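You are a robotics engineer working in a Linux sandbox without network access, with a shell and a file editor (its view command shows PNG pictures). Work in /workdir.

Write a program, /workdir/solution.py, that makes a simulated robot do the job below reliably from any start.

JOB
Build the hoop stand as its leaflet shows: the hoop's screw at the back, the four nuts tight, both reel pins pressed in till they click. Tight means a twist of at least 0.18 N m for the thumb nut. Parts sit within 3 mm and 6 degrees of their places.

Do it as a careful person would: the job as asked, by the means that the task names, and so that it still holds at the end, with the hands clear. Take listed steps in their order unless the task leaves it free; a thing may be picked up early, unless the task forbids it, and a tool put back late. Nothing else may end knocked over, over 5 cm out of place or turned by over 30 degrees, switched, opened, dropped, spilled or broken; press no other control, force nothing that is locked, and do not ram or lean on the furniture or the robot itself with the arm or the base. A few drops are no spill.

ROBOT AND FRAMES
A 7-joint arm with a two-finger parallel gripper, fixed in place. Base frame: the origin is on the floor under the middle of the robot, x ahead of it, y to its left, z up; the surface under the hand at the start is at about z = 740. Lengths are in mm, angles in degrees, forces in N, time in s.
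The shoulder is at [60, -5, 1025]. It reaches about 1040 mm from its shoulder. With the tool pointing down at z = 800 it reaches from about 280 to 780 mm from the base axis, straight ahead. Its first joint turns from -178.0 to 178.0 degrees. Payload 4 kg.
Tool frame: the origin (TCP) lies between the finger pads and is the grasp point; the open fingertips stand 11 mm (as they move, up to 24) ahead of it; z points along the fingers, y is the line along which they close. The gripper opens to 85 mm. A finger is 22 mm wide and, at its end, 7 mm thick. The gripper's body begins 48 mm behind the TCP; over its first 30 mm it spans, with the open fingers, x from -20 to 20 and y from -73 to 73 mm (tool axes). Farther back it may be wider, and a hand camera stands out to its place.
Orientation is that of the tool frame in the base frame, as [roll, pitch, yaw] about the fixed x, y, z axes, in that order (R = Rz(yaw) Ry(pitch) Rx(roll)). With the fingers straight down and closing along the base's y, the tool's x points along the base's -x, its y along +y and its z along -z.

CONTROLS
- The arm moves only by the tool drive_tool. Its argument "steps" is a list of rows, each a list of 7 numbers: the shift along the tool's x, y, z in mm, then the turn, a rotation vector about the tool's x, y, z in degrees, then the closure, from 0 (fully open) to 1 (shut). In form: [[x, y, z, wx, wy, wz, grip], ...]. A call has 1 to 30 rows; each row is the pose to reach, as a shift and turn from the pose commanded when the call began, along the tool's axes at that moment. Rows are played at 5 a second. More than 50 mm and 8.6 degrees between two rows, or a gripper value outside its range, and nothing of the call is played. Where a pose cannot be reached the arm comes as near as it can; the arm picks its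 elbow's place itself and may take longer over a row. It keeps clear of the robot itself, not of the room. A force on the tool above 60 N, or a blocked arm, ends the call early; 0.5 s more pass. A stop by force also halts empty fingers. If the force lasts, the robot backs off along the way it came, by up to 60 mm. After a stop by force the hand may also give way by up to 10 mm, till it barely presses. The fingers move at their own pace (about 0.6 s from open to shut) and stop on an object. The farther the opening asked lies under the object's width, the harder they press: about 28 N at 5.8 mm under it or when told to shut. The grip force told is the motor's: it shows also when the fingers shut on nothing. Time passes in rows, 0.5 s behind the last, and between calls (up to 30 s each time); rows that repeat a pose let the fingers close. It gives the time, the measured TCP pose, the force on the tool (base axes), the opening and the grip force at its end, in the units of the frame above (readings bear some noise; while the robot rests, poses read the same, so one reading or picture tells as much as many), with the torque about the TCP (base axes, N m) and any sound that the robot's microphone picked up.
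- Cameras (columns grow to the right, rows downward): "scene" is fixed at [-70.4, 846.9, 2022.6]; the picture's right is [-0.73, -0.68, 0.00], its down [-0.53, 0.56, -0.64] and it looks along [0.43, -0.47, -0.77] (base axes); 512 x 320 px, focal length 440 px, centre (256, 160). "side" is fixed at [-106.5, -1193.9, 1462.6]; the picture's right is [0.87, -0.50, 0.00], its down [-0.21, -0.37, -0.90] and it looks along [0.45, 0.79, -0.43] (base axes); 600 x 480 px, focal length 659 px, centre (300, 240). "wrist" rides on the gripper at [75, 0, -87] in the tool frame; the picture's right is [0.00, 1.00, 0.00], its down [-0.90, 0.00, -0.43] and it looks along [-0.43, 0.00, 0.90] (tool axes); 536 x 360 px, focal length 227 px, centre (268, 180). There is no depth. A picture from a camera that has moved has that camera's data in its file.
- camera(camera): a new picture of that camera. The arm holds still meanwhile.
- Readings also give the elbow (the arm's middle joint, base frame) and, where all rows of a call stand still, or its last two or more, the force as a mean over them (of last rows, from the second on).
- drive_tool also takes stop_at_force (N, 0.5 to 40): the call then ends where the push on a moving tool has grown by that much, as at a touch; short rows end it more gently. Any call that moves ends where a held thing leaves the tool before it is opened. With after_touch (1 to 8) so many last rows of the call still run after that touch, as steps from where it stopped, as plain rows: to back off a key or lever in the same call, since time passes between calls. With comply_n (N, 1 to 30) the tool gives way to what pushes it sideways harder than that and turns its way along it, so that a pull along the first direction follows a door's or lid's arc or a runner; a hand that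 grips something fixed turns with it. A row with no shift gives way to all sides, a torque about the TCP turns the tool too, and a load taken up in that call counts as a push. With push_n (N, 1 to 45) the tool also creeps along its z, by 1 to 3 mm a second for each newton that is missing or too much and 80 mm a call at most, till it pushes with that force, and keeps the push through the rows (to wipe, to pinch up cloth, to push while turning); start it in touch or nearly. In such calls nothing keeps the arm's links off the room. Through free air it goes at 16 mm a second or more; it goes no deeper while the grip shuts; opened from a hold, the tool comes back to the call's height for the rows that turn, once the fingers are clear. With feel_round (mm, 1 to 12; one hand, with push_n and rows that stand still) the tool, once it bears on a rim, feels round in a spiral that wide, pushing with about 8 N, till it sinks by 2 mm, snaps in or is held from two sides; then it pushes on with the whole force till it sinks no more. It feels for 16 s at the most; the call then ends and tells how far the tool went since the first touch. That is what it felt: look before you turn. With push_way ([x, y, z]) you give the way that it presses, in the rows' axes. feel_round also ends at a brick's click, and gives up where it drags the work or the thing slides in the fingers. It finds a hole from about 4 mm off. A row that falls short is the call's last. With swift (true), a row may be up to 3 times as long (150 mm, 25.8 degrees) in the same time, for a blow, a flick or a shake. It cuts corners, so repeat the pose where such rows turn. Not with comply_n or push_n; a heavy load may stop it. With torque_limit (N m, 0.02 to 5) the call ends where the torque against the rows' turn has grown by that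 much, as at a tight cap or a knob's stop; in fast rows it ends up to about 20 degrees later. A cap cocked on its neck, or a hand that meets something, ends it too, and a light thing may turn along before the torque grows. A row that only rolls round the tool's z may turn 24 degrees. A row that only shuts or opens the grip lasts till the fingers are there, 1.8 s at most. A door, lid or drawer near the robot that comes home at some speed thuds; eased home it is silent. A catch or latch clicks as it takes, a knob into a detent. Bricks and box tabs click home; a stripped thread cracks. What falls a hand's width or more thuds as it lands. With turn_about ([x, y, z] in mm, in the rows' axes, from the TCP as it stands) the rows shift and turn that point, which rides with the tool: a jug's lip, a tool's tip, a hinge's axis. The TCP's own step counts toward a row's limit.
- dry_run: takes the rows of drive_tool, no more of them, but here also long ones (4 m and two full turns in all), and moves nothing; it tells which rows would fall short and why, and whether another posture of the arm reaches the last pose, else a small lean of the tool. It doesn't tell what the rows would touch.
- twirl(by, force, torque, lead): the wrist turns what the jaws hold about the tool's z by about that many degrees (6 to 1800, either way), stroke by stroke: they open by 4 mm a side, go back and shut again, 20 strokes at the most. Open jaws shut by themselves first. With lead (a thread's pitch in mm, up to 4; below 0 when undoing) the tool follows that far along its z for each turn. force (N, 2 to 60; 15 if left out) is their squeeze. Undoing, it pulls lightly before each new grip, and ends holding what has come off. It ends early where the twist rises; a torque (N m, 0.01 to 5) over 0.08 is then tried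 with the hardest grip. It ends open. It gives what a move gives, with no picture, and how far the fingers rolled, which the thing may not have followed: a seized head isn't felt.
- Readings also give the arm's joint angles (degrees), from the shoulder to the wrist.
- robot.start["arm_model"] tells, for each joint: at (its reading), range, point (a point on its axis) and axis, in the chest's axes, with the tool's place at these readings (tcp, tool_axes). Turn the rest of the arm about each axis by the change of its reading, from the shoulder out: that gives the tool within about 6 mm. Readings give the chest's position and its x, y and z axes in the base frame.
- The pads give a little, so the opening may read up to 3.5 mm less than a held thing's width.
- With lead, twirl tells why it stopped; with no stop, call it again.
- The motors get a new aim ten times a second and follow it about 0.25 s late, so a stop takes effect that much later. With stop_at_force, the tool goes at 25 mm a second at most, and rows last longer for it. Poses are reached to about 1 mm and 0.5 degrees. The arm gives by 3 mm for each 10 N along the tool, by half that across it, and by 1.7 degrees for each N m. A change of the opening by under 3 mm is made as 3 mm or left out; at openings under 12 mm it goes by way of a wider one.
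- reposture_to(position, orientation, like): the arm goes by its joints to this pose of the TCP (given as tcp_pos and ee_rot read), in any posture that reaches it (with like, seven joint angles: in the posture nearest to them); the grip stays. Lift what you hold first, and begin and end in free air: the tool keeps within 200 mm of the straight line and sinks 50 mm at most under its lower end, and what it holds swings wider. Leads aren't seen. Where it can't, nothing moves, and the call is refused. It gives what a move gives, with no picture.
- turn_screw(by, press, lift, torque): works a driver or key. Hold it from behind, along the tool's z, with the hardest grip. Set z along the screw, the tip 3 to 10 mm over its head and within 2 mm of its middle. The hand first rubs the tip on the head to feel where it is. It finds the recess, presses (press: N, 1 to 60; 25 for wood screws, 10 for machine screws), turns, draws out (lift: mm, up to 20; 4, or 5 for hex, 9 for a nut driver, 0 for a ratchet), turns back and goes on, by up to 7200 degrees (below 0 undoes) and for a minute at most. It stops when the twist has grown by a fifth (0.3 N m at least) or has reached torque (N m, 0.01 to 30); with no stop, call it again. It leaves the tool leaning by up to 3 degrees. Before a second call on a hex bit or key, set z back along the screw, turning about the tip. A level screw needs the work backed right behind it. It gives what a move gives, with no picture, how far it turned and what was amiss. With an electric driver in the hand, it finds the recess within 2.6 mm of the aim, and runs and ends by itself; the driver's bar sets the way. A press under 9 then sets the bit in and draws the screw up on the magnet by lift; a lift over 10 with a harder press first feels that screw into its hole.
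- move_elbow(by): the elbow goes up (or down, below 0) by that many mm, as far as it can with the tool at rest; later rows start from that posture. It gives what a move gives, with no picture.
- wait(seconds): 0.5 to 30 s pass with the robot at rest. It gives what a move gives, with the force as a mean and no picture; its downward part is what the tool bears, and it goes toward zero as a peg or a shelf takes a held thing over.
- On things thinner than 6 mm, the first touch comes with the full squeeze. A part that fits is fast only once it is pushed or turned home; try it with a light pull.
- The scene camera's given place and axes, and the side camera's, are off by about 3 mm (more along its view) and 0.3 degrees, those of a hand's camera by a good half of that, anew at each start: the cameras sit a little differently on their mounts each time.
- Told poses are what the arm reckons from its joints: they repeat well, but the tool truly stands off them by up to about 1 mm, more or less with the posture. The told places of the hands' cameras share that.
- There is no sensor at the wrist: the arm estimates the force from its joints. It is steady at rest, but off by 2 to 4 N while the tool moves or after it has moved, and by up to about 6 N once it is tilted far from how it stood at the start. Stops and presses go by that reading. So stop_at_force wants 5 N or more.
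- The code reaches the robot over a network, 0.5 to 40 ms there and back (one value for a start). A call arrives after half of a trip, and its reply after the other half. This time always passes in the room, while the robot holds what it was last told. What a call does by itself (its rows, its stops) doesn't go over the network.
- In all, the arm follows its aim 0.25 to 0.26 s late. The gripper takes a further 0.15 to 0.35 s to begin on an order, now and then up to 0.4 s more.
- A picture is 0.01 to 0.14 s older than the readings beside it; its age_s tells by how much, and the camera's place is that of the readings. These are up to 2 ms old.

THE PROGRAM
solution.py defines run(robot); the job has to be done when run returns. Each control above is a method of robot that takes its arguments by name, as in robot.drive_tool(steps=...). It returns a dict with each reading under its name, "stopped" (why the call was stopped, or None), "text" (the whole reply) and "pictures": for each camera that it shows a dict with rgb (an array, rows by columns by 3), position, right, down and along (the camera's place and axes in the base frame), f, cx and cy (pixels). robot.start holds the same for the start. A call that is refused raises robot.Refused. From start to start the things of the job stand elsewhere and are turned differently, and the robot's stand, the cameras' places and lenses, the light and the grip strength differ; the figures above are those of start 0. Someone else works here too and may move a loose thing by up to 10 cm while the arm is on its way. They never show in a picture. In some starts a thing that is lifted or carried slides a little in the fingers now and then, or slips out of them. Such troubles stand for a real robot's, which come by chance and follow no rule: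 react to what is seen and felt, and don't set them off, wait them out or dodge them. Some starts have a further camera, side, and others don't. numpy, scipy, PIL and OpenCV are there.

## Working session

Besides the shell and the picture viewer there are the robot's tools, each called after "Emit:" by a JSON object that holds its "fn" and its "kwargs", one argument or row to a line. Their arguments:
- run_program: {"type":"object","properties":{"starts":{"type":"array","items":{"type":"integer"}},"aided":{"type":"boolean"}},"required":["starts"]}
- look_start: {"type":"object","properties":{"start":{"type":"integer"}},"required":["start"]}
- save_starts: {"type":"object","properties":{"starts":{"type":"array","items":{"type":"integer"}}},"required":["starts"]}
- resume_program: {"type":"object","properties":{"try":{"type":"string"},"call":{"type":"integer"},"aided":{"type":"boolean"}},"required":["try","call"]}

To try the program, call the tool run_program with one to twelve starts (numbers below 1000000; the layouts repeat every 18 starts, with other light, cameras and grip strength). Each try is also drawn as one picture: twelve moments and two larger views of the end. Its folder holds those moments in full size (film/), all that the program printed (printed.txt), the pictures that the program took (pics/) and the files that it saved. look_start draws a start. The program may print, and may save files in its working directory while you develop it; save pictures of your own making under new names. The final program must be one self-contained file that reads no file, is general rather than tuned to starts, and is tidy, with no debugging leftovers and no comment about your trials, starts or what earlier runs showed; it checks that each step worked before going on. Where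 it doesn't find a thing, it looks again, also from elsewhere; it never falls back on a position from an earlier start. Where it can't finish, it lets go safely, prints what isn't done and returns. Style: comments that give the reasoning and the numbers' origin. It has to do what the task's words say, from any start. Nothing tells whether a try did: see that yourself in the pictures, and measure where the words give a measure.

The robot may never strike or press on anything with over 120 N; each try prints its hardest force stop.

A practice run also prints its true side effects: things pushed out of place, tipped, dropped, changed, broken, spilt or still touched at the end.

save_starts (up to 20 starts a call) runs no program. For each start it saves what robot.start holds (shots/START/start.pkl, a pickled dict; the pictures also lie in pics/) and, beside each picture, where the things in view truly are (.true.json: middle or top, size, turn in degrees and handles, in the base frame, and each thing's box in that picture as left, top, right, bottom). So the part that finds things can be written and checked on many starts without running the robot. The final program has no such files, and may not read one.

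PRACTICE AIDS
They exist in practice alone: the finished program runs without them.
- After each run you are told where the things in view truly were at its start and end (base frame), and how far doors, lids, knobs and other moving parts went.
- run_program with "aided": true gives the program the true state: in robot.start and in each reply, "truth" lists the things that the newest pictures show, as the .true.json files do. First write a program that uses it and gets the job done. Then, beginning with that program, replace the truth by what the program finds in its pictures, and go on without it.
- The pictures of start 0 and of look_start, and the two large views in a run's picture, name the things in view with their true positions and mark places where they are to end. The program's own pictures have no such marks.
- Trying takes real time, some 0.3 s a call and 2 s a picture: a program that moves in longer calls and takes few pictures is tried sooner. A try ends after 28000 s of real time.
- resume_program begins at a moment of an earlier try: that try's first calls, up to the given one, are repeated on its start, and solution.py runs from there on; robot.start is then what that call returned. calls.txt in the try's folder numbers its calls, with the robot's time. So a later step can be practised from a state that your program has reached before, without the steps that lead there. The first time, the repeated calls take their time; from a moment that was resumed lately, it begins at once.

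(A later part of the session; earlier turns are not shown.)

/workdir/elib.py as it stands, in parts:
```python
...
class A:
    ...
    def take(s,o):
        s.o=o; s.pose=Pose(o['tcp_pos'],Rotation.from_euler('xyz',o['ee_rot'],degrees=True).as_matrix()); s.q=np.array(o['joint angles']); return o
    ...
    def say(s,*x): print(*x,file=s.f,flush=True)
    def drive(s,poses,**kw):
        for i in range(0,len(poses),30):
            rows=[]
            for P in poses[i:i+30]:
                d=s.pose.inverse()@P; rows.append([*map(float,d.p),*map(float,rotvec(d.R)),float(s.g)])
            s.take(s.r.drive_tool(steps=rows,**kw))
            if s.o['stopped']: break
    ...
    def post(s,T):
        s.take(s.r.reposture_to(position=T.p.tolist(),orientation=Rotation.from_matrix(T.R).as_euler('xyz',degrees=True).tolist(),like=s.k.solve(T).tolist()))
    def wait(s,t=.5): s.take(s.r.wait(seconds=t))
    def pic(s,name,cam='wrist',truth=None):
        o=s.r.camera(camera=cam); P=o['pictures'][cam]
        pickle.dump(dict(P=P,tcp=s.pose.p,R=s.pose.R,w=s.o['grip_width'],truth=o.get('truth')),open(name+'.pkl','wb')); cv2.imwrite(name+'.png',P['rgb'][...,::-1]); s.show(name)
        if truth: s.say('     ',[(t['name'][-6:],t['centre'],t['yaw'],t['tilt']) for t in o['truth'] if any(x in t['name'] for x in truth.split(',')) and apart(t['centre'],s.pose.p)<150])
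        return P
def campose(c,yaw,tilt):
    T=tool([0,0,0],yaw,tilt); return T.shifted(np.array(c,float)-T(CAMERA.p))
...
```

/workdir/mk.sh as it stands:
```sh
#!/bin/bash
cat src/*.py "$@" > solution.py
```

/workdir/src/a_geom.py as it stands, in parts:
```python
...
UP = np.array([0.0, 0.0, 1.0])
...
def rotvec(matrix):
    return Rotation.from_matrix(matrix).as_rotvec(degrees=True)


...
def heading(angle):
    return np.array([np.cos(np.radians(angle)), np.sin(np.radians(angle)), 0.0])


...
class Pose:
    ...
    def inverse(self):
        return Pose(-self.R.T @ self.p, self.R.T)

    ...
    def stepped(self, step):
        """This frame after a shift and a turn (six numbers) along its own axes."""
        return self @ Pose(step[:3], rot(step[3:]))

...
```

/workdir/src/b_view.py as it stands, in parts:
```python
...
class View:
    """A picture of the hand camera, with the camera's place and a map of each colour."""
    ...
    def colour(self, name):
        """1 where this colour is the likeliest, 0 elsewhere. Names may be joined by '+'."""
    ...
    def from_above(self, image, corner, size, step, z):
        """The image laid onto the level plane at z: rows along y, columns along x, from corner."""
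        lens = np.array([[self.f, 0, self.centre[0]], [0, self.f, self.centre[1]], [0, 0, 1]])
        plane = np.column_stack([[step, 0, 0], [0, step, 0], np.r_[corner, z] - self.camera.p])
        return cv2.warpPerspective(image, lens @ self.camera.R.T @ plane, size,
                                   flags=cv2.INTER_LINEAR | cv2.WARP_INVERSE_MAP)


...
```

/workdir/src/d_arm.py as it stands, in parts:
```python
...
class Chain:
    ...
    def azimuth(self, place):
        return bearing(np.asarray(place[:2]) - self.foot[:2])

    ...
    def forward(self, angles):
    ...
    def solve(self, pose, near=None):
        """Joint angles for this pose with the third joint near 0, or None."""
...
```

View /workdir/v/a.png

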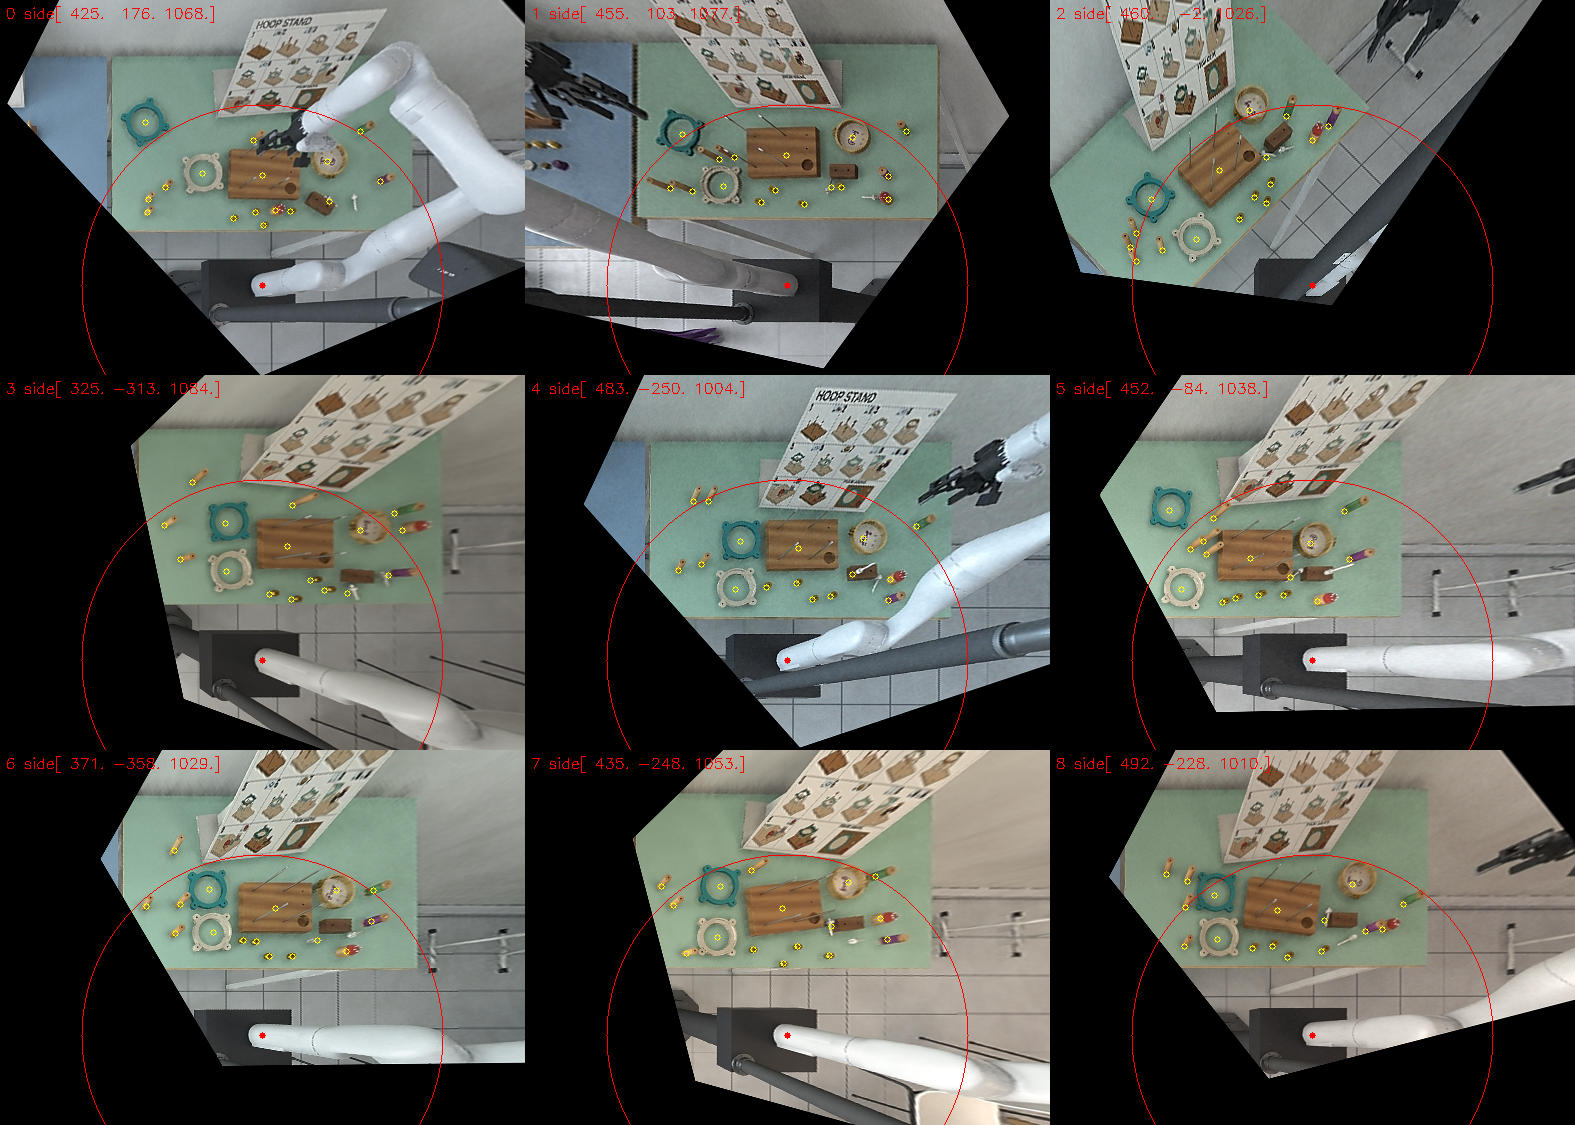

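View /workdir/v/b.png

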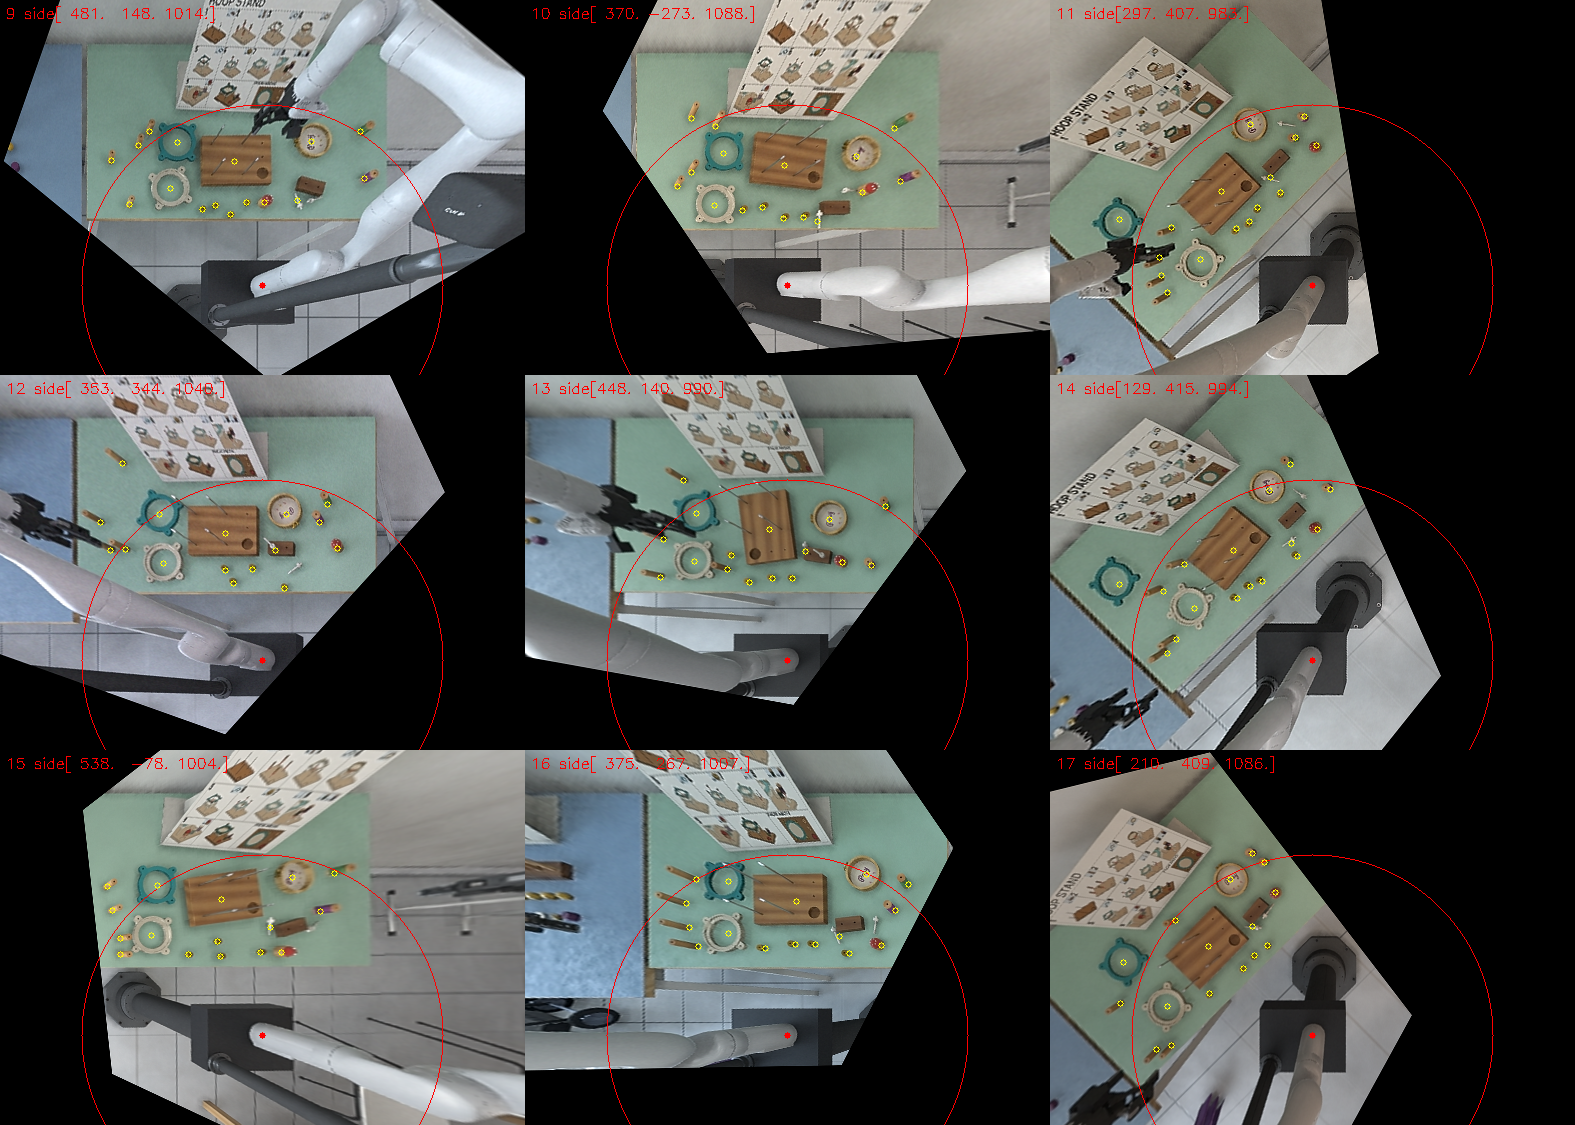

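```bash
cd /workdir; cut -c1-170 runs/020_start4/log.txt; cat e5.py | head -50; grep -n "def arc" -A12 runs/020_start4/solution.py
```

```text
post t 14.2 p [445.7, 55.7, 929.7] r [-179.8, 0.2, 138.2] F [2.3, -1.0, 2.0] M [-0.2, 0.46, -0.06] w 85.2 0.1   
roll 4.2 [0.6 0.8 0.2] -122.1 0.2 [ 60.   57.5 102.4 108.8 -55.5  89.7 -69.8] [120.0, -300.0] None
roll 3.7 [ 0.3 -0.4  0.4] 138.3 0.0 [-39.9  46.2 -82.7 105.4  48.   74.2  81.8] [310.0, -120.0] None
roll 3.6 [0.2 0.8 0.7] -121.8 0.3 [ 60.2  57.4 102.4 108.8 -55.4  89.5 -69.6] [120.0, -300.0] None
roll 3.7 [ 0.4 -0.1  0.5] 138.4 0.1 [-39.9  46.2 -82.8 105.4  48.1  74.2  81.8] [310.0, -120.0] None
roll 3.7 [0.1 0.3 0.2] -121.7 0.4 [ 60.1  57.3 102.4 109.1 -55.6  89.4 -69.2] [120.0, -300.0] None
roll 4.4 [-0.1  0.  -0.1] 138.2 0.3 [-40.   46.  -82.8 105.8  48.2  73.8  81.5] [310.0, -120.0] None
def run(robot):
    a=A(robot); P=tool([480,-250,930],-30); a.post(P); a.take(robot.wait(seconds=.5))
    def rep(tag,ref):
        d=ref.inverse()@a.pose; print(tag,np.round(d.p,2),np.round(rotvec(d.R),2),a.o['wrist_force'],a.o['time'],file=a.f,flush=True)
    rep('post',P)
    for ax in (0,1,2):
        ref=a.pose; tot=0
        for st in [.2]*7+[-.2]*9+[.2]*2:
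            row=[0]*7; row[ax]=st; tot+=st
            a.take(robot.drive_tool(steps=[row])); rep(f'ax{ax} {tot:.1f}',ref)
    ref=a.pose
    for k in range(12):
        d=np.zeros(7); d[k%3]=20*(1 if k%6<3 else -1)
        a.take(robot.drive_tool(steps=[d.tolist()])); rep('out',ref)
        a.take(robot.drive_tool(steps=[(-d).tolist()])); rep('back',ref)
        a.take(robot.wait(seconds=.5)); rep('  wait',ref)
    for k in range(6):
        d=np.zeros(7); d[k%3]=20*(1 if k%6<3 else -1)
        a.take(robot.drive_tool(steps=[(d*s).tolist() for s in (1,1,.5,.2,.1,.05,0,0)])); rep('slow',ref)
```

```bash
cd /workdir; cat > e15.py <<'EOF'
def run(robot):
    a=A(robot); pickle.dump(robot.start['truth'],open('truth.pkl','wb'))
    v=View(robot.start['pictures']['scene']); v.clear[:]=1
    m=v.from_above(v.colour('mat'),(-1000,-1100),(220,220),10,740)>.5
    m=cv2.morphologyEx(m.astype(np.uint8),cv2.MORPH_OPEN,np.ones((5,5),np.uint8))
    y,x=np.nonzero(m); az0=a.k.azimuth([x.mean()*10-1000,y.mean()*10-1100]); 
    b=[t for t in robot.start['truth'] if 'base' in t['name']][0]['centre']; az=a.k.azimuth(b); a.say('az',round(az0),round(az))
    def rep(tag,t,T): a.say(tag,round(a.o['time']-t,1),np.round(a.pose.p-T.p,1),np.round(rotvec(T.R.T@a.pose.R),1),a.q,a.o['elbow'][2],a.o['stopped'])
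    def arc(T):
        q0,q1=a.k.solve(a.pose),a.k.solve(T); n=int(np.abs(q1-q0).max()/4)+2
        Ps=[a.k.forward(q0+(q1-q0)*s)[0] for s in np.linspace(0,1,n+1)[1:-1]]+[T]
        out=[];last=a.pose
        for P in Ps:
            d=last.inverse()@P; w=rotvec(d.R); k=int(max(1,np.ceil(np.linalg.norm(d.p)/48),np.ceil(np.linalg.norm(w)/8.3)))
            out+=[last.stepped(np.r_[d.p,w]*(j+1)/k) for j in range(k)]; last=P
        a.drive(out)
    i=0
    for r,h,azs,tilt in ((440,1180,(55,20,-20,-55),10),(700,1200,(-50,-17,17,50),20)):
        for d in azs:
            T=campose(a.k.foot+heading(az0+d)*r+UP*h,az0+d,tilt); t=a.o['time']
            if i==0: a.post(T)
            else: arc(T)
            rep('arc',t,T); a.wait(); a.pic(f's{i}'); i+=1
    for i,(dy,h,tilt) in enumerate(((0,1080,20),(120,1030,0),(40,1000,-10),(-120,1030,0))):
        T=campose([b[0],b[1],h],az+dy,tilt); t=a.o['time']
        if a.k.solve(T) is None: a.say('skip'); continue
        arc(T); rep('arc',t,T); t=a.o['time']
        try: a.take(robot.move_elbow(by=200)); rep('  elbow',t,T)
        except robot.Refused as e: a.say('refused',e)
        a.wait(); a.pic(f'c{i}')
EOF
./mk.sh elib.py e15.py
```

```text
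(no output)
```

Emit:
{"fn": "run_program", "kwargs": {
  "starts": [21,22,23,24,25,26,27,28,29,30,31,32],
  "aided": true
}}

```text
start 21: the program ran to its end; ended at 70 s after 42 calls; force stops 0; side effects: none; picture: runs/021_start21/film.png
truly, at the start (base frame, mm): hoop stand base middle [515.0, -100.0, 801.0], turned -90.0 degrees; seat ring middle [414.0, 144.0, 746.0], turned -168.0 degrees; embroidery hoop middle [580.0, -392.0, 748.0], turned 0.0 degrees; clamp ring middle [606.0, 147.0, 744.0], turned 94.0 degrees; stand pillar middle [769.0, 282.0, 767.0], turned -93.0 degrees; stand pillar middle [461.0, 329.0, 767.0], turned 177.0 degrees; stand pillar middle [598.0, 394.0, 767.0], turned -40.0 degrees; stand pillar middle [680.0, -118.0, 767.0], turned -126.0 degrees; purple floss reel middle [400.0, -502.0, 761.0], turned 1.0 degrees; green floss reel middle [645.0, -527.0, 761.0], turned 177.0 degrees; pincushion middle [578.0, -559.0, 760.0], turned 101.0 degrees; thumb nut middle [324.0, -26.0, 747.0], turned -132.0 degrees; thumb nut middle [377.0, -193.0, 747.0], turned -77.0 degrees; thumb nut middle [301.0, -116.0, 747.0], turned 148.0 degrees; thumb nut middle [338.0, -246.0, 747.0], turned -130.0 degrees; reel pin middle [325.0, -340.0, 747.0], turned 147.0 degrees
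truly, at the end (base frame, mm): hoop stand base middle [515.0, -100.0, 801.0], turned -90.0 degrees; seat ring middle [414.0, 144.0, 746.0], turned -168.0 degrees; embroidery hoop middle [580.0, -392.0, 748.0], turned 0.0 degrees; clamp ring middle [606.0, 147.0, 744.0], turned 94.0 degrees; stand pillar middle [769.0, 282.0, 767.0], turned -93.0 degrees; stand pillar middle [461.0, 329.0, 767.0], turned 177.0 degrees; stand pillar middle [598.0, 394.0, 767.0], turned -40.0 degrees; stand pillar middle [680.0, -118.0, 767.0], turned -126.0 degrees; purple floss reel middle [400.0, -502.0, 761.0], turned 1.0 degrees; green floss reel middle [645.0, -527.0, 761.0], turned 177.0 degrees; pincushion middle [578.0, -559.0, 760.0], turned 101.0 degrees; thumb nut middle [324.0, -26.0, 747.0], turned -132.0 degrees; thumb nut middle [377.0, -193.0, 747.0], turned -77.0 degrees; thumb nut middle [301.0, -116.0, 747.0], turned 148.0 degrees; thumb nut middle [338.0, -246.0, 747.0], turned -130.0 degrees; reel pin middle [325.0, -340.0, 747.0], turned 147.0 degrees

start 22: the program ran to its end; ended at 72 s after 42 calls; force stops 0; side effects: none; picture: runs/021_start22/film.png
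truly, at the start (base frame, mm): hoop stand base middle [508.0, -43.0, 801.0], turned -89.0 degrees; seat ring middle [344.0, 209.0, 746.0], turned -85.0 degrees; embroidery hoop middle [545.0, -304.0, 748.0], turned -15.0 degrees; clamp ring middle [534.0, 190.0, 744.0], turned -88.0 degrees; stand pillar middle [694.0, 318.0, 767.0], turned 48.0 degrees; stand pillar middle [417.0, 438.0, 767.0], turned 111.0 degrees; stand pillar middle [694.0, 378.0, 767.0], turned -83.0 degrees; stand pillar middle [442.0, 344.0, 767.0], turned 13.0 degrees; purple floss reel middle [299.0, -402.0, 761.0], turned -90.0 degrees; green floss reel middle [594.0, -516.0, 761.0], turned -101.0 degrees; pincushion middle [381.0, -413.0, 760.0], turned -141.0 degrees; thumb nut middle [352.0, 85.0, 747.0], turned -97.0 degrees; thumb nut middle [366.0, -37.0, 747.0], turned -13.0 degrees; thumb nut middle [301.0, -99.0, 747.0], turned 154.0 degrees; thumb nut middle [315.0, -173.0, 747.0], turned -26.0 degrees; reel pin middle [401.0, -259.0, 785.0], turned -86.0 degrees
truly, at the end (base frame, mm): hoop stand base middle [508.0, -43.0, 801.0], turned -89.0 degrees; seat ring middle [344.0, 209.0, 746.0], turned -85.0 degrees; embroidery hoop middle [545.0, -304.0, 748.0], turned -15.0 degrees; clamp ring middle [534.0, 190.0, 744.0], turned -88.0 degrees; stand pillar middle [694.0, 318.0, 767.0], turned 48.0 degrees; stand pillar middle [417.0, 438.0, 767.0], turned 111.0 degrees; stand pillar middle [694.0, 378.0, 767.0], turned -83.0 degrees; stand pillar middle [442.0, 344.0, 767.0], turned 13.0 degrees; purple floss reel middle [299.0, -402.0, 761.0], turned -90.0 degrees; green floss reel middle [594.0, -516.0, 761.0], turned -101.0 degrees; pincushion middle [381.0, -413.0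, 760.0], turned -141.0 degrees; thumb nut middle [352.0, 85.0, 747.0], turned -97.0 degrees; thumb nut middle [366.0, -37.0, 747.0], turned -13.0 degrees; thumb nut middle [301.0, -99.0, 747.0], turned 154.0 degrees; thumb nut middle [315.0, -173.0, 747.0], turned -26.0 degrees; reel pin middle [401.0, -259.0, 785.0], turned -86.0 degrees

start 23: the program ran to its end; ended at 72 s after 42 calls; force stops 0; side effects: none; picture: runs/021_start23/film.png
truly, at the start (base frame, mm): hoop stand base middle [465.0, 250.0, 801.0], turned -90.0 degrees; seat ring middle [343.0, 524.0, 746.0], turned -102.0 degrees; embroidery hoop middle [526.0, 7.0, 748.0], turned 178.0 degrees; clamp ring middle [659.0, 572.0, 744.0], turned 82.0 degrees; stand pillar middle [533.0, 436.0, 767.0], turned 78.0 degrees; stand pillar middle [504.0, 489.0, 767.0], turned 96.0 degrees; stand pillar middle [481.0, 425.0, 767.0], turned 115.0 degrees; stand pillar middle [626.0, 398.0, 767.0], turned 97.0 degrees; purple floss reel middle [461.0, -149.0, 761.0], turned -114.0 degrees; green floss reel middle [656.0, -128.0, 761.0], turned -145.0 degrees; pincushion middle [294.0, -20.0, 760.0], turned 19.0 degrees; thumb nut middle [290.0, 360.0, 747.0], turned -163.0 degrees; thumb nut middle [307.0, 307.0, 747.0], turned 164.0 degrees; thumb nut middle [320.0, 216.0, 747.0], turned 84.0 degrees; thumb nut middle [319.0, 118.0, 747.0], turned -51.0 degrees; reel pin middle [392.0, 88.0, 747.0], turned 67.0 degrees
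truly, at the end (base frame, mm): hoop stand base middle [465.0, 250.0, 801.0], turned -90.0 degrees; seat ring middle [343.0, 524.0, 746.0], turned -102.0 degrees; embroidery hoop middle [526.0, 7.0, 748.0], turned 178.0 degrees; clamp ring middle [659.0, 572.0, 744.0], turned 82.0 degrees; stand pillar middle [533.0, 436.0, 767.0], turned 78.0 degrees; stand pillar middle [504.0, 489.0, 767.0], turned 96.0 degrees; stand pillar middle [481.0, 425.0, 767.0], turned 115.0 degrees; stand pillar middle [626.0, 398.0, 767.0], turned 97.0 degrees; purple floss reel middle [461.0, -149.0, 761.0], turned -114.0 degrees; green floss reel middle [656.0, -128.0, 761.0], turned -145.0 degrees; pincushion middle [294.0, -20.0, 760.0], turned 19.0 degrees; thumb nut middle [290.0, 360.0, 747.0], turned -163.0 degrees; thumb nut middle [307.0, 307.0, 747.0], turned 164.0 degrees; thumb nut middle [320.0, 216.0, 747.0], turned 84.0 degrees; thumb nut middle [319.0, 118.0, 747.0], turned -51.0 degrees; reel pin middle [392.0, 88.0, 747.0], turned 67.0 degrees

start 24: the program ran to its end; ended at 72 s after 42 calls; force stops 0; side effects: none; picture: runs/021_start24/film.png
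truly, at the start (base frame, mm): hoop stand base middle [565.0, -50.0, 801.0], turned -90.0 degrees; seat ring middle [472.0, 197.0, 746.0], turned -89.0 degrees; embroidery hoop middle [637.0, -294.0, 748.0], turned -20.0 degrees; clamp ring middle [643.0, 211.0, 744.0], turned 4.0 degrees; stand pillar middle [583.0, 330.0, 767.0], turned -85.0 degrees; stand pillar middle [465.0, 350.0, 767.0], turned 131.0 degrees; stand pillar middle [797.0, 352.0, 767.0], turned -39.0 degrees; stand pillar middle [573.0, 466.0, 767.0], turned 91.0 degrees; purple floss reel middle [513.0, -435.0, 761.0], turned 111.0 degrees; green floss reel middle [638.0, -445.0, 761.0], turned 27.0 degrees; pincushion middle [394.0, -334.0, 760.0], turned -17.0 degrees; thumb nut middle [433.0, 25.0, 747.0], turned 13.0 degrees; thumb nut middle [438.0, 77.0, 747.0], turned 171.0 degrees; thumb nut middle [375.0, -26.0, 747.0], turned -163.0 degrees; thumb nut middle [376.0, -120.0, 747.0], turned 44.0 degrees; reel pin middle [439.0, -219.0, 747.0], turned -151.0 degrees
truly, at the end (base frame, mm): hoop stand base middle [565.0, -50.0, 801.0], turned -90.0 degrees; seat ring middle [472.0, 197.0, 746.0], turned -89.0 degrees; embroidery hoop middle [637.0, -294.0, 748.0], turned -20.0 degrees; clamp ring middle [643.0, 211.0, 744.0], turned 4.0 degrees; stand pillar middle [583.0, 330.0, 767.0], turned -85.0 degrees; stand pillar middle [465.0, 350.0, 767.0], turned 131.0 degrees; stand pillar middle [797.0, 352.0, 767.0], turned -39.0 degrees; stand pillar middle [573.0, 466.0, 767.0], turned 91.0 degrees; purple floss reel middle [513.0, -435.0, 761.0], turned 111.0 degrees; green floss reel middle [638.0, -445.0, 761.0], turned 27.0 degrees; pincushion middle [394.0, -334.0, 760.0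], turned -17.0 degrees; thumb nut middle [433.0, 25.0, 747.0], turned 13.0 degrees; thumb nut middle [438.0, 77.0, 747.0], turned 171.0 degrees; thumb nut middle [375.0, -26.0, 747.0], turned -163.0 degrees; thumb nut middle [376.0, -120.0, 747.0], turned 44.0 degrees; reel pin middle [439.0, -219.0, 747.0], turned -151.0 degrees

start 25: the program ran to its end; ended at 70 s after 42 calls; force stops 0; side effects: none; picture: runs/021_start25/film.png
truly, at the start (base frame, mm): hoop stand base middle [565.0, 19.0, 801.0], turned -83.0 degrees; seat ring middle [451.0, 280.0, 746.0], turned -91.0 degrees; embroidery hoop middle [669.0, -242.0, 748.0], turned -178.0 degrees; clamp ring middle [655.0, 268.0, 744.0], turned -98.0 degrees; stand pillar middle [577.0, 458.0, 767.0], turned -22.0 degrees; stand pillar middle [654.0, 504.0, 767.0], turned -119.0 degrees; stand pillar middle [387.0, 406.0, 767.0], turned -130.0 degrees; stand pillar middle [718.0, 143.0, 767.0], turned 62.0 degrees; purple floss reel middle [441.0, -399.0, 761.0], turned 89.0 degrees; green floss reel middle [696.0, -352.0, 761.0], turned 17.0 degrees; pincushion middle [525.0, -371.0, 760.0], turned -101.0 degrees; thumb nut middle [401.0, 137.0, 747.0], turned 15.0 degrees; thumb nut middle [345.0, 15.0, 747.0], turned -149.0 degrees; thumb nut middle [413.0, -41.0, 747.0], turned 4.0 degrees; thumb nut middle [378.0, -168.0, 747.0], turned -119.0 degrees; reel pin middle [493.0, -174.0, 747.0], turned 133.0 degrees
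truly, at the end (base frame, mm): hoop stand base middle [565.0, 19.0, 801.0], turned -83.0 degrees; seat ring middle [451.0, 280.0, 746.0], turned -91.0 degrees; embroidery hoop middle [669.0, -242.0, 748.0], turned -178.0 degrees; clamp ring middle [655.0, 268.0, 744.0], turned -98.0 degrees; stand pillar middle [577.0, 458.0, 767.0], turned -22.0 degrees; stand pillar middle [654.0, 504.0, 767.0], turned -119.0 degrees; stand pillar middle [387.0, 406.0, 767.0], turned -130.0 degrees; stand pillar middle [718.0, 143.0, 767.0], turned 62.0 degrees; purple floss reel middle [441.0, -399.0, 761.0], turned 89.0 degrees; green floss reel middle [696.0, -352.0, 761.0], turned 17.0 degrees; pincushion middle [525.0, -371.0, 760.0], turned -101.0 degrees; thumb nut middle [401.0, 137.0, 747.0], turned 15.0 degrees; thumb nut middle [345.0, 15.0, 747.0], turned -149.0 degrees; thumb nut middle [413.0, -41.0, 747.0], turned 4.0 degrees; thumb nut middle [378.0, -168.0, 747.0], turned -119.0 degrees; reel pin middle [493.0, -174.0, 747.0], turned 133.0 degrees

start 26: the program ran to its end; ended at 72 s after 42 calls; force stops 0; side effects: none; picture: runs/021_start26/film.png
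truly, at the start (base frame, mm): hoop stand base middle [557.0, 140.0, 801.0], turned -97.0 degrees; seat ring middle [441.0, 380.0, 746.0], turned -89.0 degrees; embroidery hoop middle [661.0, -160.0, 748.0], turned 87.0 degrees; clamp ring middle [619.0, 391.0, 744.0], turned -94.0 degrees; stand pillar middle [569.0, 510.0, 767.0], turned -67.0 degrees; stand pillar middle [416.0, 511.0, 767.0], turned 15.0 degrees; stand pillar middle [673.0, 502.0, 767.0], turned 178.0 degrees; stand pillar middle [702.0, 584.0, 767.0], turned -5.0 degrees; purple floss reel middle [473.0, -211.0, 761.0], turned -81.0 degrees; green floss reel middle [584.0, -363.0, 761.0], turned 66.0 degrees; pincushion middle [482.0, -278.0, 760.0], turned -45.0 degrees; thumb nut middle [405.0, 241.0, 747.0], turned -152.0 degrees; thumb nut middle [415.0, 162.0, 747.0], turned -83.0 degrees; thumb nut middle [370.0, 102.0, 747.0], turned -120.0 degrees; thumb nut middle [394.0, -37.0, 747.0], turned -155.0 degrees; reel pin middle [519.0, -46.0, 747.0], turned -119.0 degrees
truly, at the end (base frame, mm): hoop stand base middle [557.0, 140.0, 801.0], turned -97.0 degrees; seat ring middle [441.0, 380.0, 746.0], turned -89.0 degrees; embroidery hoop middle [661.0, -160.0, 748.0], turned 87.0 degrees; clamp ring middle [619.0, 391.0, 744.0], turned -94.0 degrees; stand pillar middle [569.0, 510.0, 767.0], turned -67.0 degrees; stand pillar middle [416.0, 511.0, 767.0], turned 15.0 degrees; stand pillar middle [673.0, 502.0, 767.0], turned 178.0 degrees; stand pillar middle [702.0, 584.0, 767.0], turned -5.0 degrees; purple floss reel middle [473.0, -211.0, 761.0], turned -81.0 degrees; green floss reel middle [584.0, -363.0, 761.0], turned 66.0 degrees; pincushion middle [482.0, -278.0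, 760.0], turned -45.0 degrees; thumb nut middle [405.0, 241.0, 747.0], turned -152.0 degrees; thumb nut middle [415.0, 162.0, 747.0], turned -83.0 degrees; thumb nut middle [370.0, 102.0, 747.0], turned -120.0 degrees; thumb nut middle [394.0, -37.0, 747.0], turned -155.0 degrees; reel pin middle [519.0, -46.0, 747.0], turned -119.0 degrees

start 27: the program ran to its end; ended at 69 s after 42 calls; force stops 0; side effects: none; picture: runs/021_start27/film.png
truly, at the start (base frame, mm): hoop stand base middle [554.0, 112.0, 801.0], turned -89.0 degrees; seat ring middle [448.0, 368.0, 746.0], turned -167.0 degrees; embroidery hoop middle [635.0, -194.0, 748.0], turned 10.0 degrees; clamp ring middle [632.0, 341.0, 744.0], turned -92.0 degrees; stand pillar middle [558.0, 606.0, 767.0], turned -144.0 degrees; stand pillar middle [674.0, 454.0, 767.0], turned -66.0 degrees; stand pillar middle [383.0, 531.0, 767.0], turned -142.0 degrees; stand pillar middle [619.0, 496.0, 767.0], turned 59.0 degrees; purple floss reel middle [487.0, -408.0, 761.0], turned -119.0 degrees; green floss reel middle [675.0, -393.0, 761.0], turned 5.0 degrees; pincushion middle [392.0, -6.0, 760.0], turned 84.0 degrees; thumb nut middle [378.0, 190.0, 747.0], turned -139.0 degrees; thumb nut middle [364.0, 240.0, 747.0], turned -61.0 degrees; thumb nut middle [342.0, 128.0, 747.0], turned -145.0 degrees; thumb nut middle [390.0, 64.0, 747.0], turned -19.0 degrees; reel pin middle [397.0, -141.0, 747.0], turned 81.0 degrees
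truly, at the end (base frame, mm): hoop stand base middle [554.0, 112.0, 801.0], turned -89.0 degrees; seat ring middle [448.0, 368.0, 746.0], turned -167.0 degrees; embroidery hoop middle [635.0, -194.0, 748.0], turned 10.0 degrees; clamp ring middle [632.0, 341.0, 744.0], turned -92.0 degrees; stand pillar middle [558.0, 606.0, 767.0], turned -144.0 degrees; stand pillar middle [674.0, 454.0, 767.0], turned -66.0 degrees; stand pillar middle [383.0, 531.0, 767.0], turned -142.0 degrees; stand pillar middle [619.0, 496.0, 767.0], turned 59.0 degrees; purple floss reel middle [487.0, -408.0, 761.0], turned -119.0 degrees; green floss reel middle [675.0, -393.0, 761.0], turned 5.0 degrees; pincushion middle [392.0, -6.0, 760.0], turned 84.0 degrees; thumb nut middle [378.0, 190.0, 747.0], turned -139.0 degrees; thumb nut middle [364.0, 240.0, 747.0], turned -61.0 degrees; thumb nut middle [342.0, 128.0, 747.0], turned -145.0 degrees; thumb nut middle [390.0, 64.0, 747.0], turned -19.0 degrees; reel pin middle [397.0, -141.0, 747.0], turned 81.0 degrees

start 28: the program ran to its end; ended at 70 s after 42 calls; force stops 0; side effects: none; picture: runs/021_start28/film.png
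truly, at the start (base frame, mm): hoop stand base middle [540.0, 11.0, 801.0], turned -97.0 degrees; seat ring middle [377.0, 292.0, 746.0], turned -92.0 degrees; embroidery hoop middle [573.0, -275.0, 748.0], turned -25.0 degrees; clamp ring middle [585.0, 255.0, 744.0], turned -90.0 degrees; stand pillar middle [693.0, 289.0, 767.0], turned 78.0 degrees; stand pillar middle [512.0, 386.0, 767.0], turned -114.0 degrees; stand pillar middle [726.0, 383.0, 767.0], turned 135.0 degrees; stand pillar middle [453.0, 440.0, 767.0], turned 42.0 degrees; purple floss reel middle [474.0, -450.0, 761.0], turned -78.0 degrees; green floss reel middle [688.0, -426.0, 761.0], turned 49.0 degrees; pincushion middle [429.0, -298.0, 760.0], turned 28.0 degrees; thumb nut middle [357.0, 179.0, 747.0], turned 25.0 degrees; thumb nut middle [369.0, 99.0, 747.0], turned 6.0 degrees; thumb nut middle [330.0, -62.0, 747.0], turned 39.0 degrees; thumb nut middle [325.0, 17.0, 747.0], turned -6.0 degrees; reel pin middle [314.0, -118.0, 747.0], turned -134.0 degrees
truly, at the end (base frame, mm): hoop stand base middle [540.0, 11.0, 801.0], turned -97.0 degrees; seat ring middle [377.0, 292.0, 746.0], turned -92.0 degrees; embroidery hoop middle [573.0, -275.0, 748.0], turned -25.0 degrees; clamp ring middle [585.0, 255.0, 744.0], turned -90.0 degrees; stand pillar middle [693.0, 289.0, 767.0], turned 78.0 degrees; stand pillar middle [512.0, 386.0, 767.0], turned -114.0 degrees; stand pillar middle [726.0, 383.0, 767.0], turned 135.0 degrees; stand pillar middle [453.0, 440.0, 767.0], turned 42.0 degrees; purple floss reel middle [474.0, -450.0, 761.0], turned -78.0 degrees; green floss reel middle [688.0, -426.0, 761.0], turned 49.0 degrees; pincushion middle [429.0, -298.0, 760.0],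 turned 28.0 degrees; thumb nut middle [357.0, 179.0, 747.0], turned 25.0 degrees; thumb nut middle [369.0, 99.0, 747.0], turned 6.0 degrees; thumb nut middle [330.0, -62.0, 747.0], turned 39.0 degrees; thumb nut middle [325.0, 17.0, 747.0], turned -6.0 degrees; reel pin middle [314.0, -118.0, 747.0], turned -134.0 degrees

start 29: the program crashed; ended at 0 s after 1 calls; force stops 0; side effects: none; picture: runs/021_start29/film.png
truly, at the start (base frame, mm): hoop stand base middle [435.0, 364.0, 801.0], turned -45.0 degrees; seat ring middle [161.0, 448.0, 746.0], turned 56.0 degrees; embroidery hoop middle [704.0, 250.0, 748.0], turned 36.0 degrees; clamp ring middle [323.0, 774.0, 744.0], turned 137.0 degrees; stand pillar middle [97.0, 604.0, 767.0], turned 153.0 degrees; stand pillar middle [292.0, 563.0, 767.0], turned 29.0 degrees; stand pillar middle [32.0, 582.0, 767.0], turned -111.0 degrees; stand pillar middle [172.0, 613.0, 767.0], turned -97.0 degrees; purple floss reel middle [734.0, 31.0, 761.0], turned -74.0 degrees; green floss reel middle [651.0, 68.0, 761.0], turned 55.0 degrees; pincushion middle [617.0, -14.0, 760.0], turned -56.0 degrees; thumb nut middle [287.0, 307.0, 747.0], turned -63.0 degrees; thumb nut middle [371.0, 219.0, 747.0], turned 152.0 degrees; thumb nut middle [314.0, 254.0, 747.0], turned -58.0 degrees; thumb nut middle [430.0, 127.0, 747.0], turned 12.0 degrees; reel pin middle [492.0, 167.0, 747.0], turned -170.0 degrees
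truly, at the end (base frame, mm): hoop stand base middle [435.0, 364.0, 801.0], turned -45.0 degrees; seat ring middle [161.0, 448.0, 746.0], turned 56.0 degrees; embroidery hoop middle [704.0, 250.0, 748.0], turned 36.0 degrees; clamp ring middle [323.0, 774.0, 744.0], turned 137.0 degrees; stand pillar middle [97.0, 604.0, 767.0], turned 153.0 degrees; stand pillar middle [292.0, 563.0, 767.0], turned 29.0 degrees; stand pillar middle [32.0, 582.0, 767.0], turned -111.0 degrees; stand pillar middle [172.0, 613.0, 767.0], turned -97.0 degrees; purple floss reel middle [734.0, 31.0, 761.0], turned -74.0 degrees; green floss reel middle [651.0, 68.0, 761.0], turned 55.0 degrees; pincushion middle [617.0, -14.0, 760.0], turned -56.0 degrees; thumb nut middle [287.0, 307.0, 747.0], turned -63.0 degrees; thumb nut middle [371.0, 219.0, 747.0], turned 152.0 degrees; thumb nut middle [314.0, 254.0, 747.0], turned -58.0 degrees; thumb nut middle [430.0, 127.0, 747.0], turned 12.0 degrees; reel pin middle [492.0, 167.0, 747.0], turned -170.0 degrees
Traceback (most recent call last):
  File "solution.py", line 430, in run
    if i==0: a.post(T)
             ~~~~~~^^^
  File "solution.py", line 379, in post
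    s.take(s.r.reposture_to(position=T.p.tolist(),orientation=Rotation.from_matrix(T.R).as_euler('xyz',degrees=True).tolist(),like=s.k.solve(T).tolist()))
           ~~~~~~~~~~~~~~~~^^^^^^^^^^^^^^^^^^^^^^^^^^^^^^^^^^^^^^^^^^^^^^^^^^^^^^^^^^^^^^^^^^^^^^^^^^^^^^^^^^^^^^^^^^^^^^^^^^^^^^^^^^^^^^^^^^^^^^^^^^^^^^
Refused: it found no way there; nothing moved

start 30: the program ran to its end; ended at 70 s after 42 calls; force stops 0; side effects: none; picture: runs/021_start30/film.png
truly, at the start (base frame, mm): hoop stand base middle [565.0, 150.0, 801.0], turned -90.0 degrees; seat ring middle [445.0, 395.0, 746.0], turned -85.0 degrees; embroidery hoop middle [642.0, -95.0, 748.0], turned 130.0 degrees; clamp ring middle [644.0, 411.0, 744.0], turned -22.0 degrees; stand pillar middle [499.0, 607.0, 767.0], turned 150.0 degrees; stand pillar middle [611.0, 650.0, 767.0], turned -138.0 degrees; stand pillar middle [501.0, 547.0, 767.0], turned 176.0 degrees; stand pillar middle [847.0, 560.0, 767.0], turned 18.0 degrees; purple floss reel middle [610.0, -229.0, 761.0], turned -80.0 degrees; green floss reel middle [684.0, -260.0, 761.0], turned 81.0 degrees; pincushion middle [505.0, -300.0, 760.0], turned -81.0 degrees; thumb nut middle [420.0, 150.0, 747.0], turned -139.0 degrees; thumb nut middle [368.0, 116.0, 747.0], turned -20.0 degrees; thumb nut middle [423.0, 39.0, 747.0], turned -92.0 degrees; thumb nut middle [346.0, -88.0, 747.0], turned -9.0 degrees; reel pin middle [497.0, -53.0, 785.0], turned -91.0 degrees
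truly, at the end (base frame, mm): hoop stand base middle [565.0, 150.0, 801.0], turned -90.0 degrees; seat ring middle [445.0, 395.0, 746.0], turned -85.0 degrees; embroidery hoop middle [642.0, -95.0, 748.0], turned 130.0 degrees; clamp ring middle [644.0, 411.0, 744.0], turned -22.0 degrees; stand pillar middle [499.0, 607.0, 767.0], turned 150.0 degrees; stand pillar middle [611.0, 650.0, 767.0], turned -138.0 degrees; stand pillar middle [501.0, 547.0, 767.0], turned 176.0 degrees; stand pillar middle [847.0, 560.0, 767.0], turned 18.0 degrees; purple floss reel middle [610.0, -229.0, 761.0], turned -80.0 degrees; green floss reel middle [684.0, -260.0, 761.0], turned 81.0 degrees; pincushion middle [505.0, -300.0, 760.0], turned -81.0 degrees; thumb nut middle [420.0, 150.0, 747.0], turned -139.0 degrees; thumb nut middle [368.0, 116.0, 747.0], turned -20.0 degrees; thumb nut middle [423.0, 39.0, 747.0], turned -92.0 degrees; thumb nut middle [346.0, -88.0, 747.0], turned -9.0 degrees; reel pin middle [497.0, -53.0, 785.0], turned -91.0 degrees

start 31: the program ran to its end; ended at 71 s after 42 calls; force stops 0; side effects: none; picture: runs/021_start31/film.png
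truly, at the start (base frame, mm): hoop stand base middle [582.0, 73.0, 801.0], turned -172.0 degrees; seat ring middle [453.0, 372.0, 746.0], turned -86.0 degrees; embroidery hoop middle [622.0, -167.0, 748.0], turned 6.0 degrees; clamp ring middle [645.0, 365.0, 744.0], turned -70.0 degrees; stand pillar middle [544.0, 498.0, 767.0], turned 61.0 degrees; stand pillar middle [421.0, 240.0, 767.0], turned -176.0 degrees; stand pillar middle [392.0, 507.0, 767.0], turned -88.0 degrees; stand pillar middle [777.0, 415.0, 767.0], turned 115.0 degrees; purple floss reel middle [439.0, -335.0, 761.0], turned -172.0 degrees; green floss reel middle [673.0, -393.0, 761.0], turned -139.0 degrees; pincushion middle [449.0, -218.0, 760.0], turned -93.0 degrees; thumb nut middle [477.0, 223.0, 747.0], turned -170.0 degrees; thumb nut middle [370.0, 154.0, 747.0], turned -90.0 degrees; thumb nut middle [386.0, 62.0, 747.0], turned 148.0 degrees; thumb nut middle [385.0, -19.0, 747.0], turned -84.0 degrees; reel pin middle [494.0, -71.0, 747.0], turned -121.0 degrees
truly, at the end (base frame, mm): hoop stand base middle [582.0, 73.0, 801.0], turned -172.0 degrees; seat ring middle [453.0, 372.0, 746.0], turned -86.0 degrees; embroidery hoop middle [622.0, -167.0, 748.0], turned 6.0 degrees; clamp ring middle [645.0, 365.0, 744.0], turned -70.0 degrees; stand pillar middle [544.0, 498.0, 767.0], turned 61.0 degrees; stand pillar middle [421.0, 240.0, 767.0], turned -176.0 degrees; stand pillar middle [392.0, 507.0, 767.0], turned -88.0 degrees; stand pillar middle [777.0, 415.0, 767.0], turned 115.0 degrees; purple floss reel middle [439.0, -335.0, 761.0], turned -172.0 degrees; green floss reel middle [673.0, -393.0, 761.0], turned -139.0 degrees; pincushion middle [449.0, -218.0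, 760.0], turned -93.0 degrees; thumb nut middle [477.0, 223.0, 747.0], turned -170.0 degrees; thumb nut middle [370.0, 154.0, 747.0], turned -90.0 degrees; thumb nut middle [386.0, 62.0, 747.0], turned 148.0 degrees; thumb nut middle [385.0, -19.0, 747.0], turned -84.0 degrees; reel pin middle [494.0, -71.0, 747.0], turned -121.0 degrees

start 32: the program ran to its end; ended at 72 s after 42 calls; force stops 0; side effects: none; picture: runs/021_start32/film.png
truly, at the start (base frame, mm): hoop stand base middle [500.0, 315.0, 801.0], turned -39.0 degrees; seat ring middle [268.0, 473.0, 746.0], turned -21.0 degrees; embroidery hoop middle [738.0, 173.0, 748.0], turned 30.0 degrees; clamp ring middle [365.0, 774.0, 744.0], turned 145.0 degrees; stand pillar middle [88.0, 579.0, 767.0], turned 39.0 degrees; stand pillar middle [336.0, 598.0, 767.0], turned 153.0 degrees; stand pillar middle [442.0, 514.0, 767.0], turned 53.0 degrees; stand pillar middle [141.0, 544.0, 767.0], turned 132.0 degrees; purple floss reel middle [741.0, -71.0, 761.0], turned -52.0 degrees; green floss reel middle [844.0, 86.0, 761.0], turned 111.0 degrees; pincushion middle [582.0, -21.0, 760.0], turned 63.0 degrees; thumb nut middle [305.0, 302.0, 747.0], turned -172.0 degrees; thumb nut middle [353.0, 249.0, 747.0], turned 146.0 degrees; thumb nut middle [374.0, 199.0, 747.0], turned -101.0 degrees; thumb nut middle [475.0, 61.0, 747.0], turned 151.0 degrees; reel pin middle [527.0, 84.0, 747.0], turned -170.0 degrees
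truly, at the end (base frame, mm): hoop stand base middle [500.0, 315.0, 801.0], turned -39.0 degrees; seat ring middle [268.0, 473.0, 746.0], turned -21.0 degrees; embroidery hoop middle [738.0, 173.0, 748.0], turned 30.0 degrees; clamp ring middle [365.0, 774.0, 744.0], turned 145.0 degrees; stand pillar middle [88.0, 579.0, 767.0], turned 39.0 degrees; stand pillar middle [336.0, 598.0, 767.0], turned 153.0 degrees; stand pillar middle [442.0, 514.0, 767.0], turned 53.0 degrees; stand pillar middle [141.0, 544.0, 767.0], turned 132.0 degrees; purple floss reel middle [741.0, -71.0, 761.0], turned -52.0 degrees; green floss reel middle [844.0, 86.0, 761.0], turned 111.0 degrees; pincushion middle [582.0, -21.0, 760.0], turned 63.0 degrees; thumb nut middle [305.0, 302.0, 747.0], turned -172.0 degrees; thumb nut middle [353.0, 249.0, 747.0], turned 146.0 degrees; thumb nut middle [374.0, 199.0, 747.0], turned -101.0 degrees; thumb nut middle [475.0, 61.0, 747.0], turned 151.0 degrees; reel pin middle [527.0, 84.0, 747.0], turned -170.0 degrees
```

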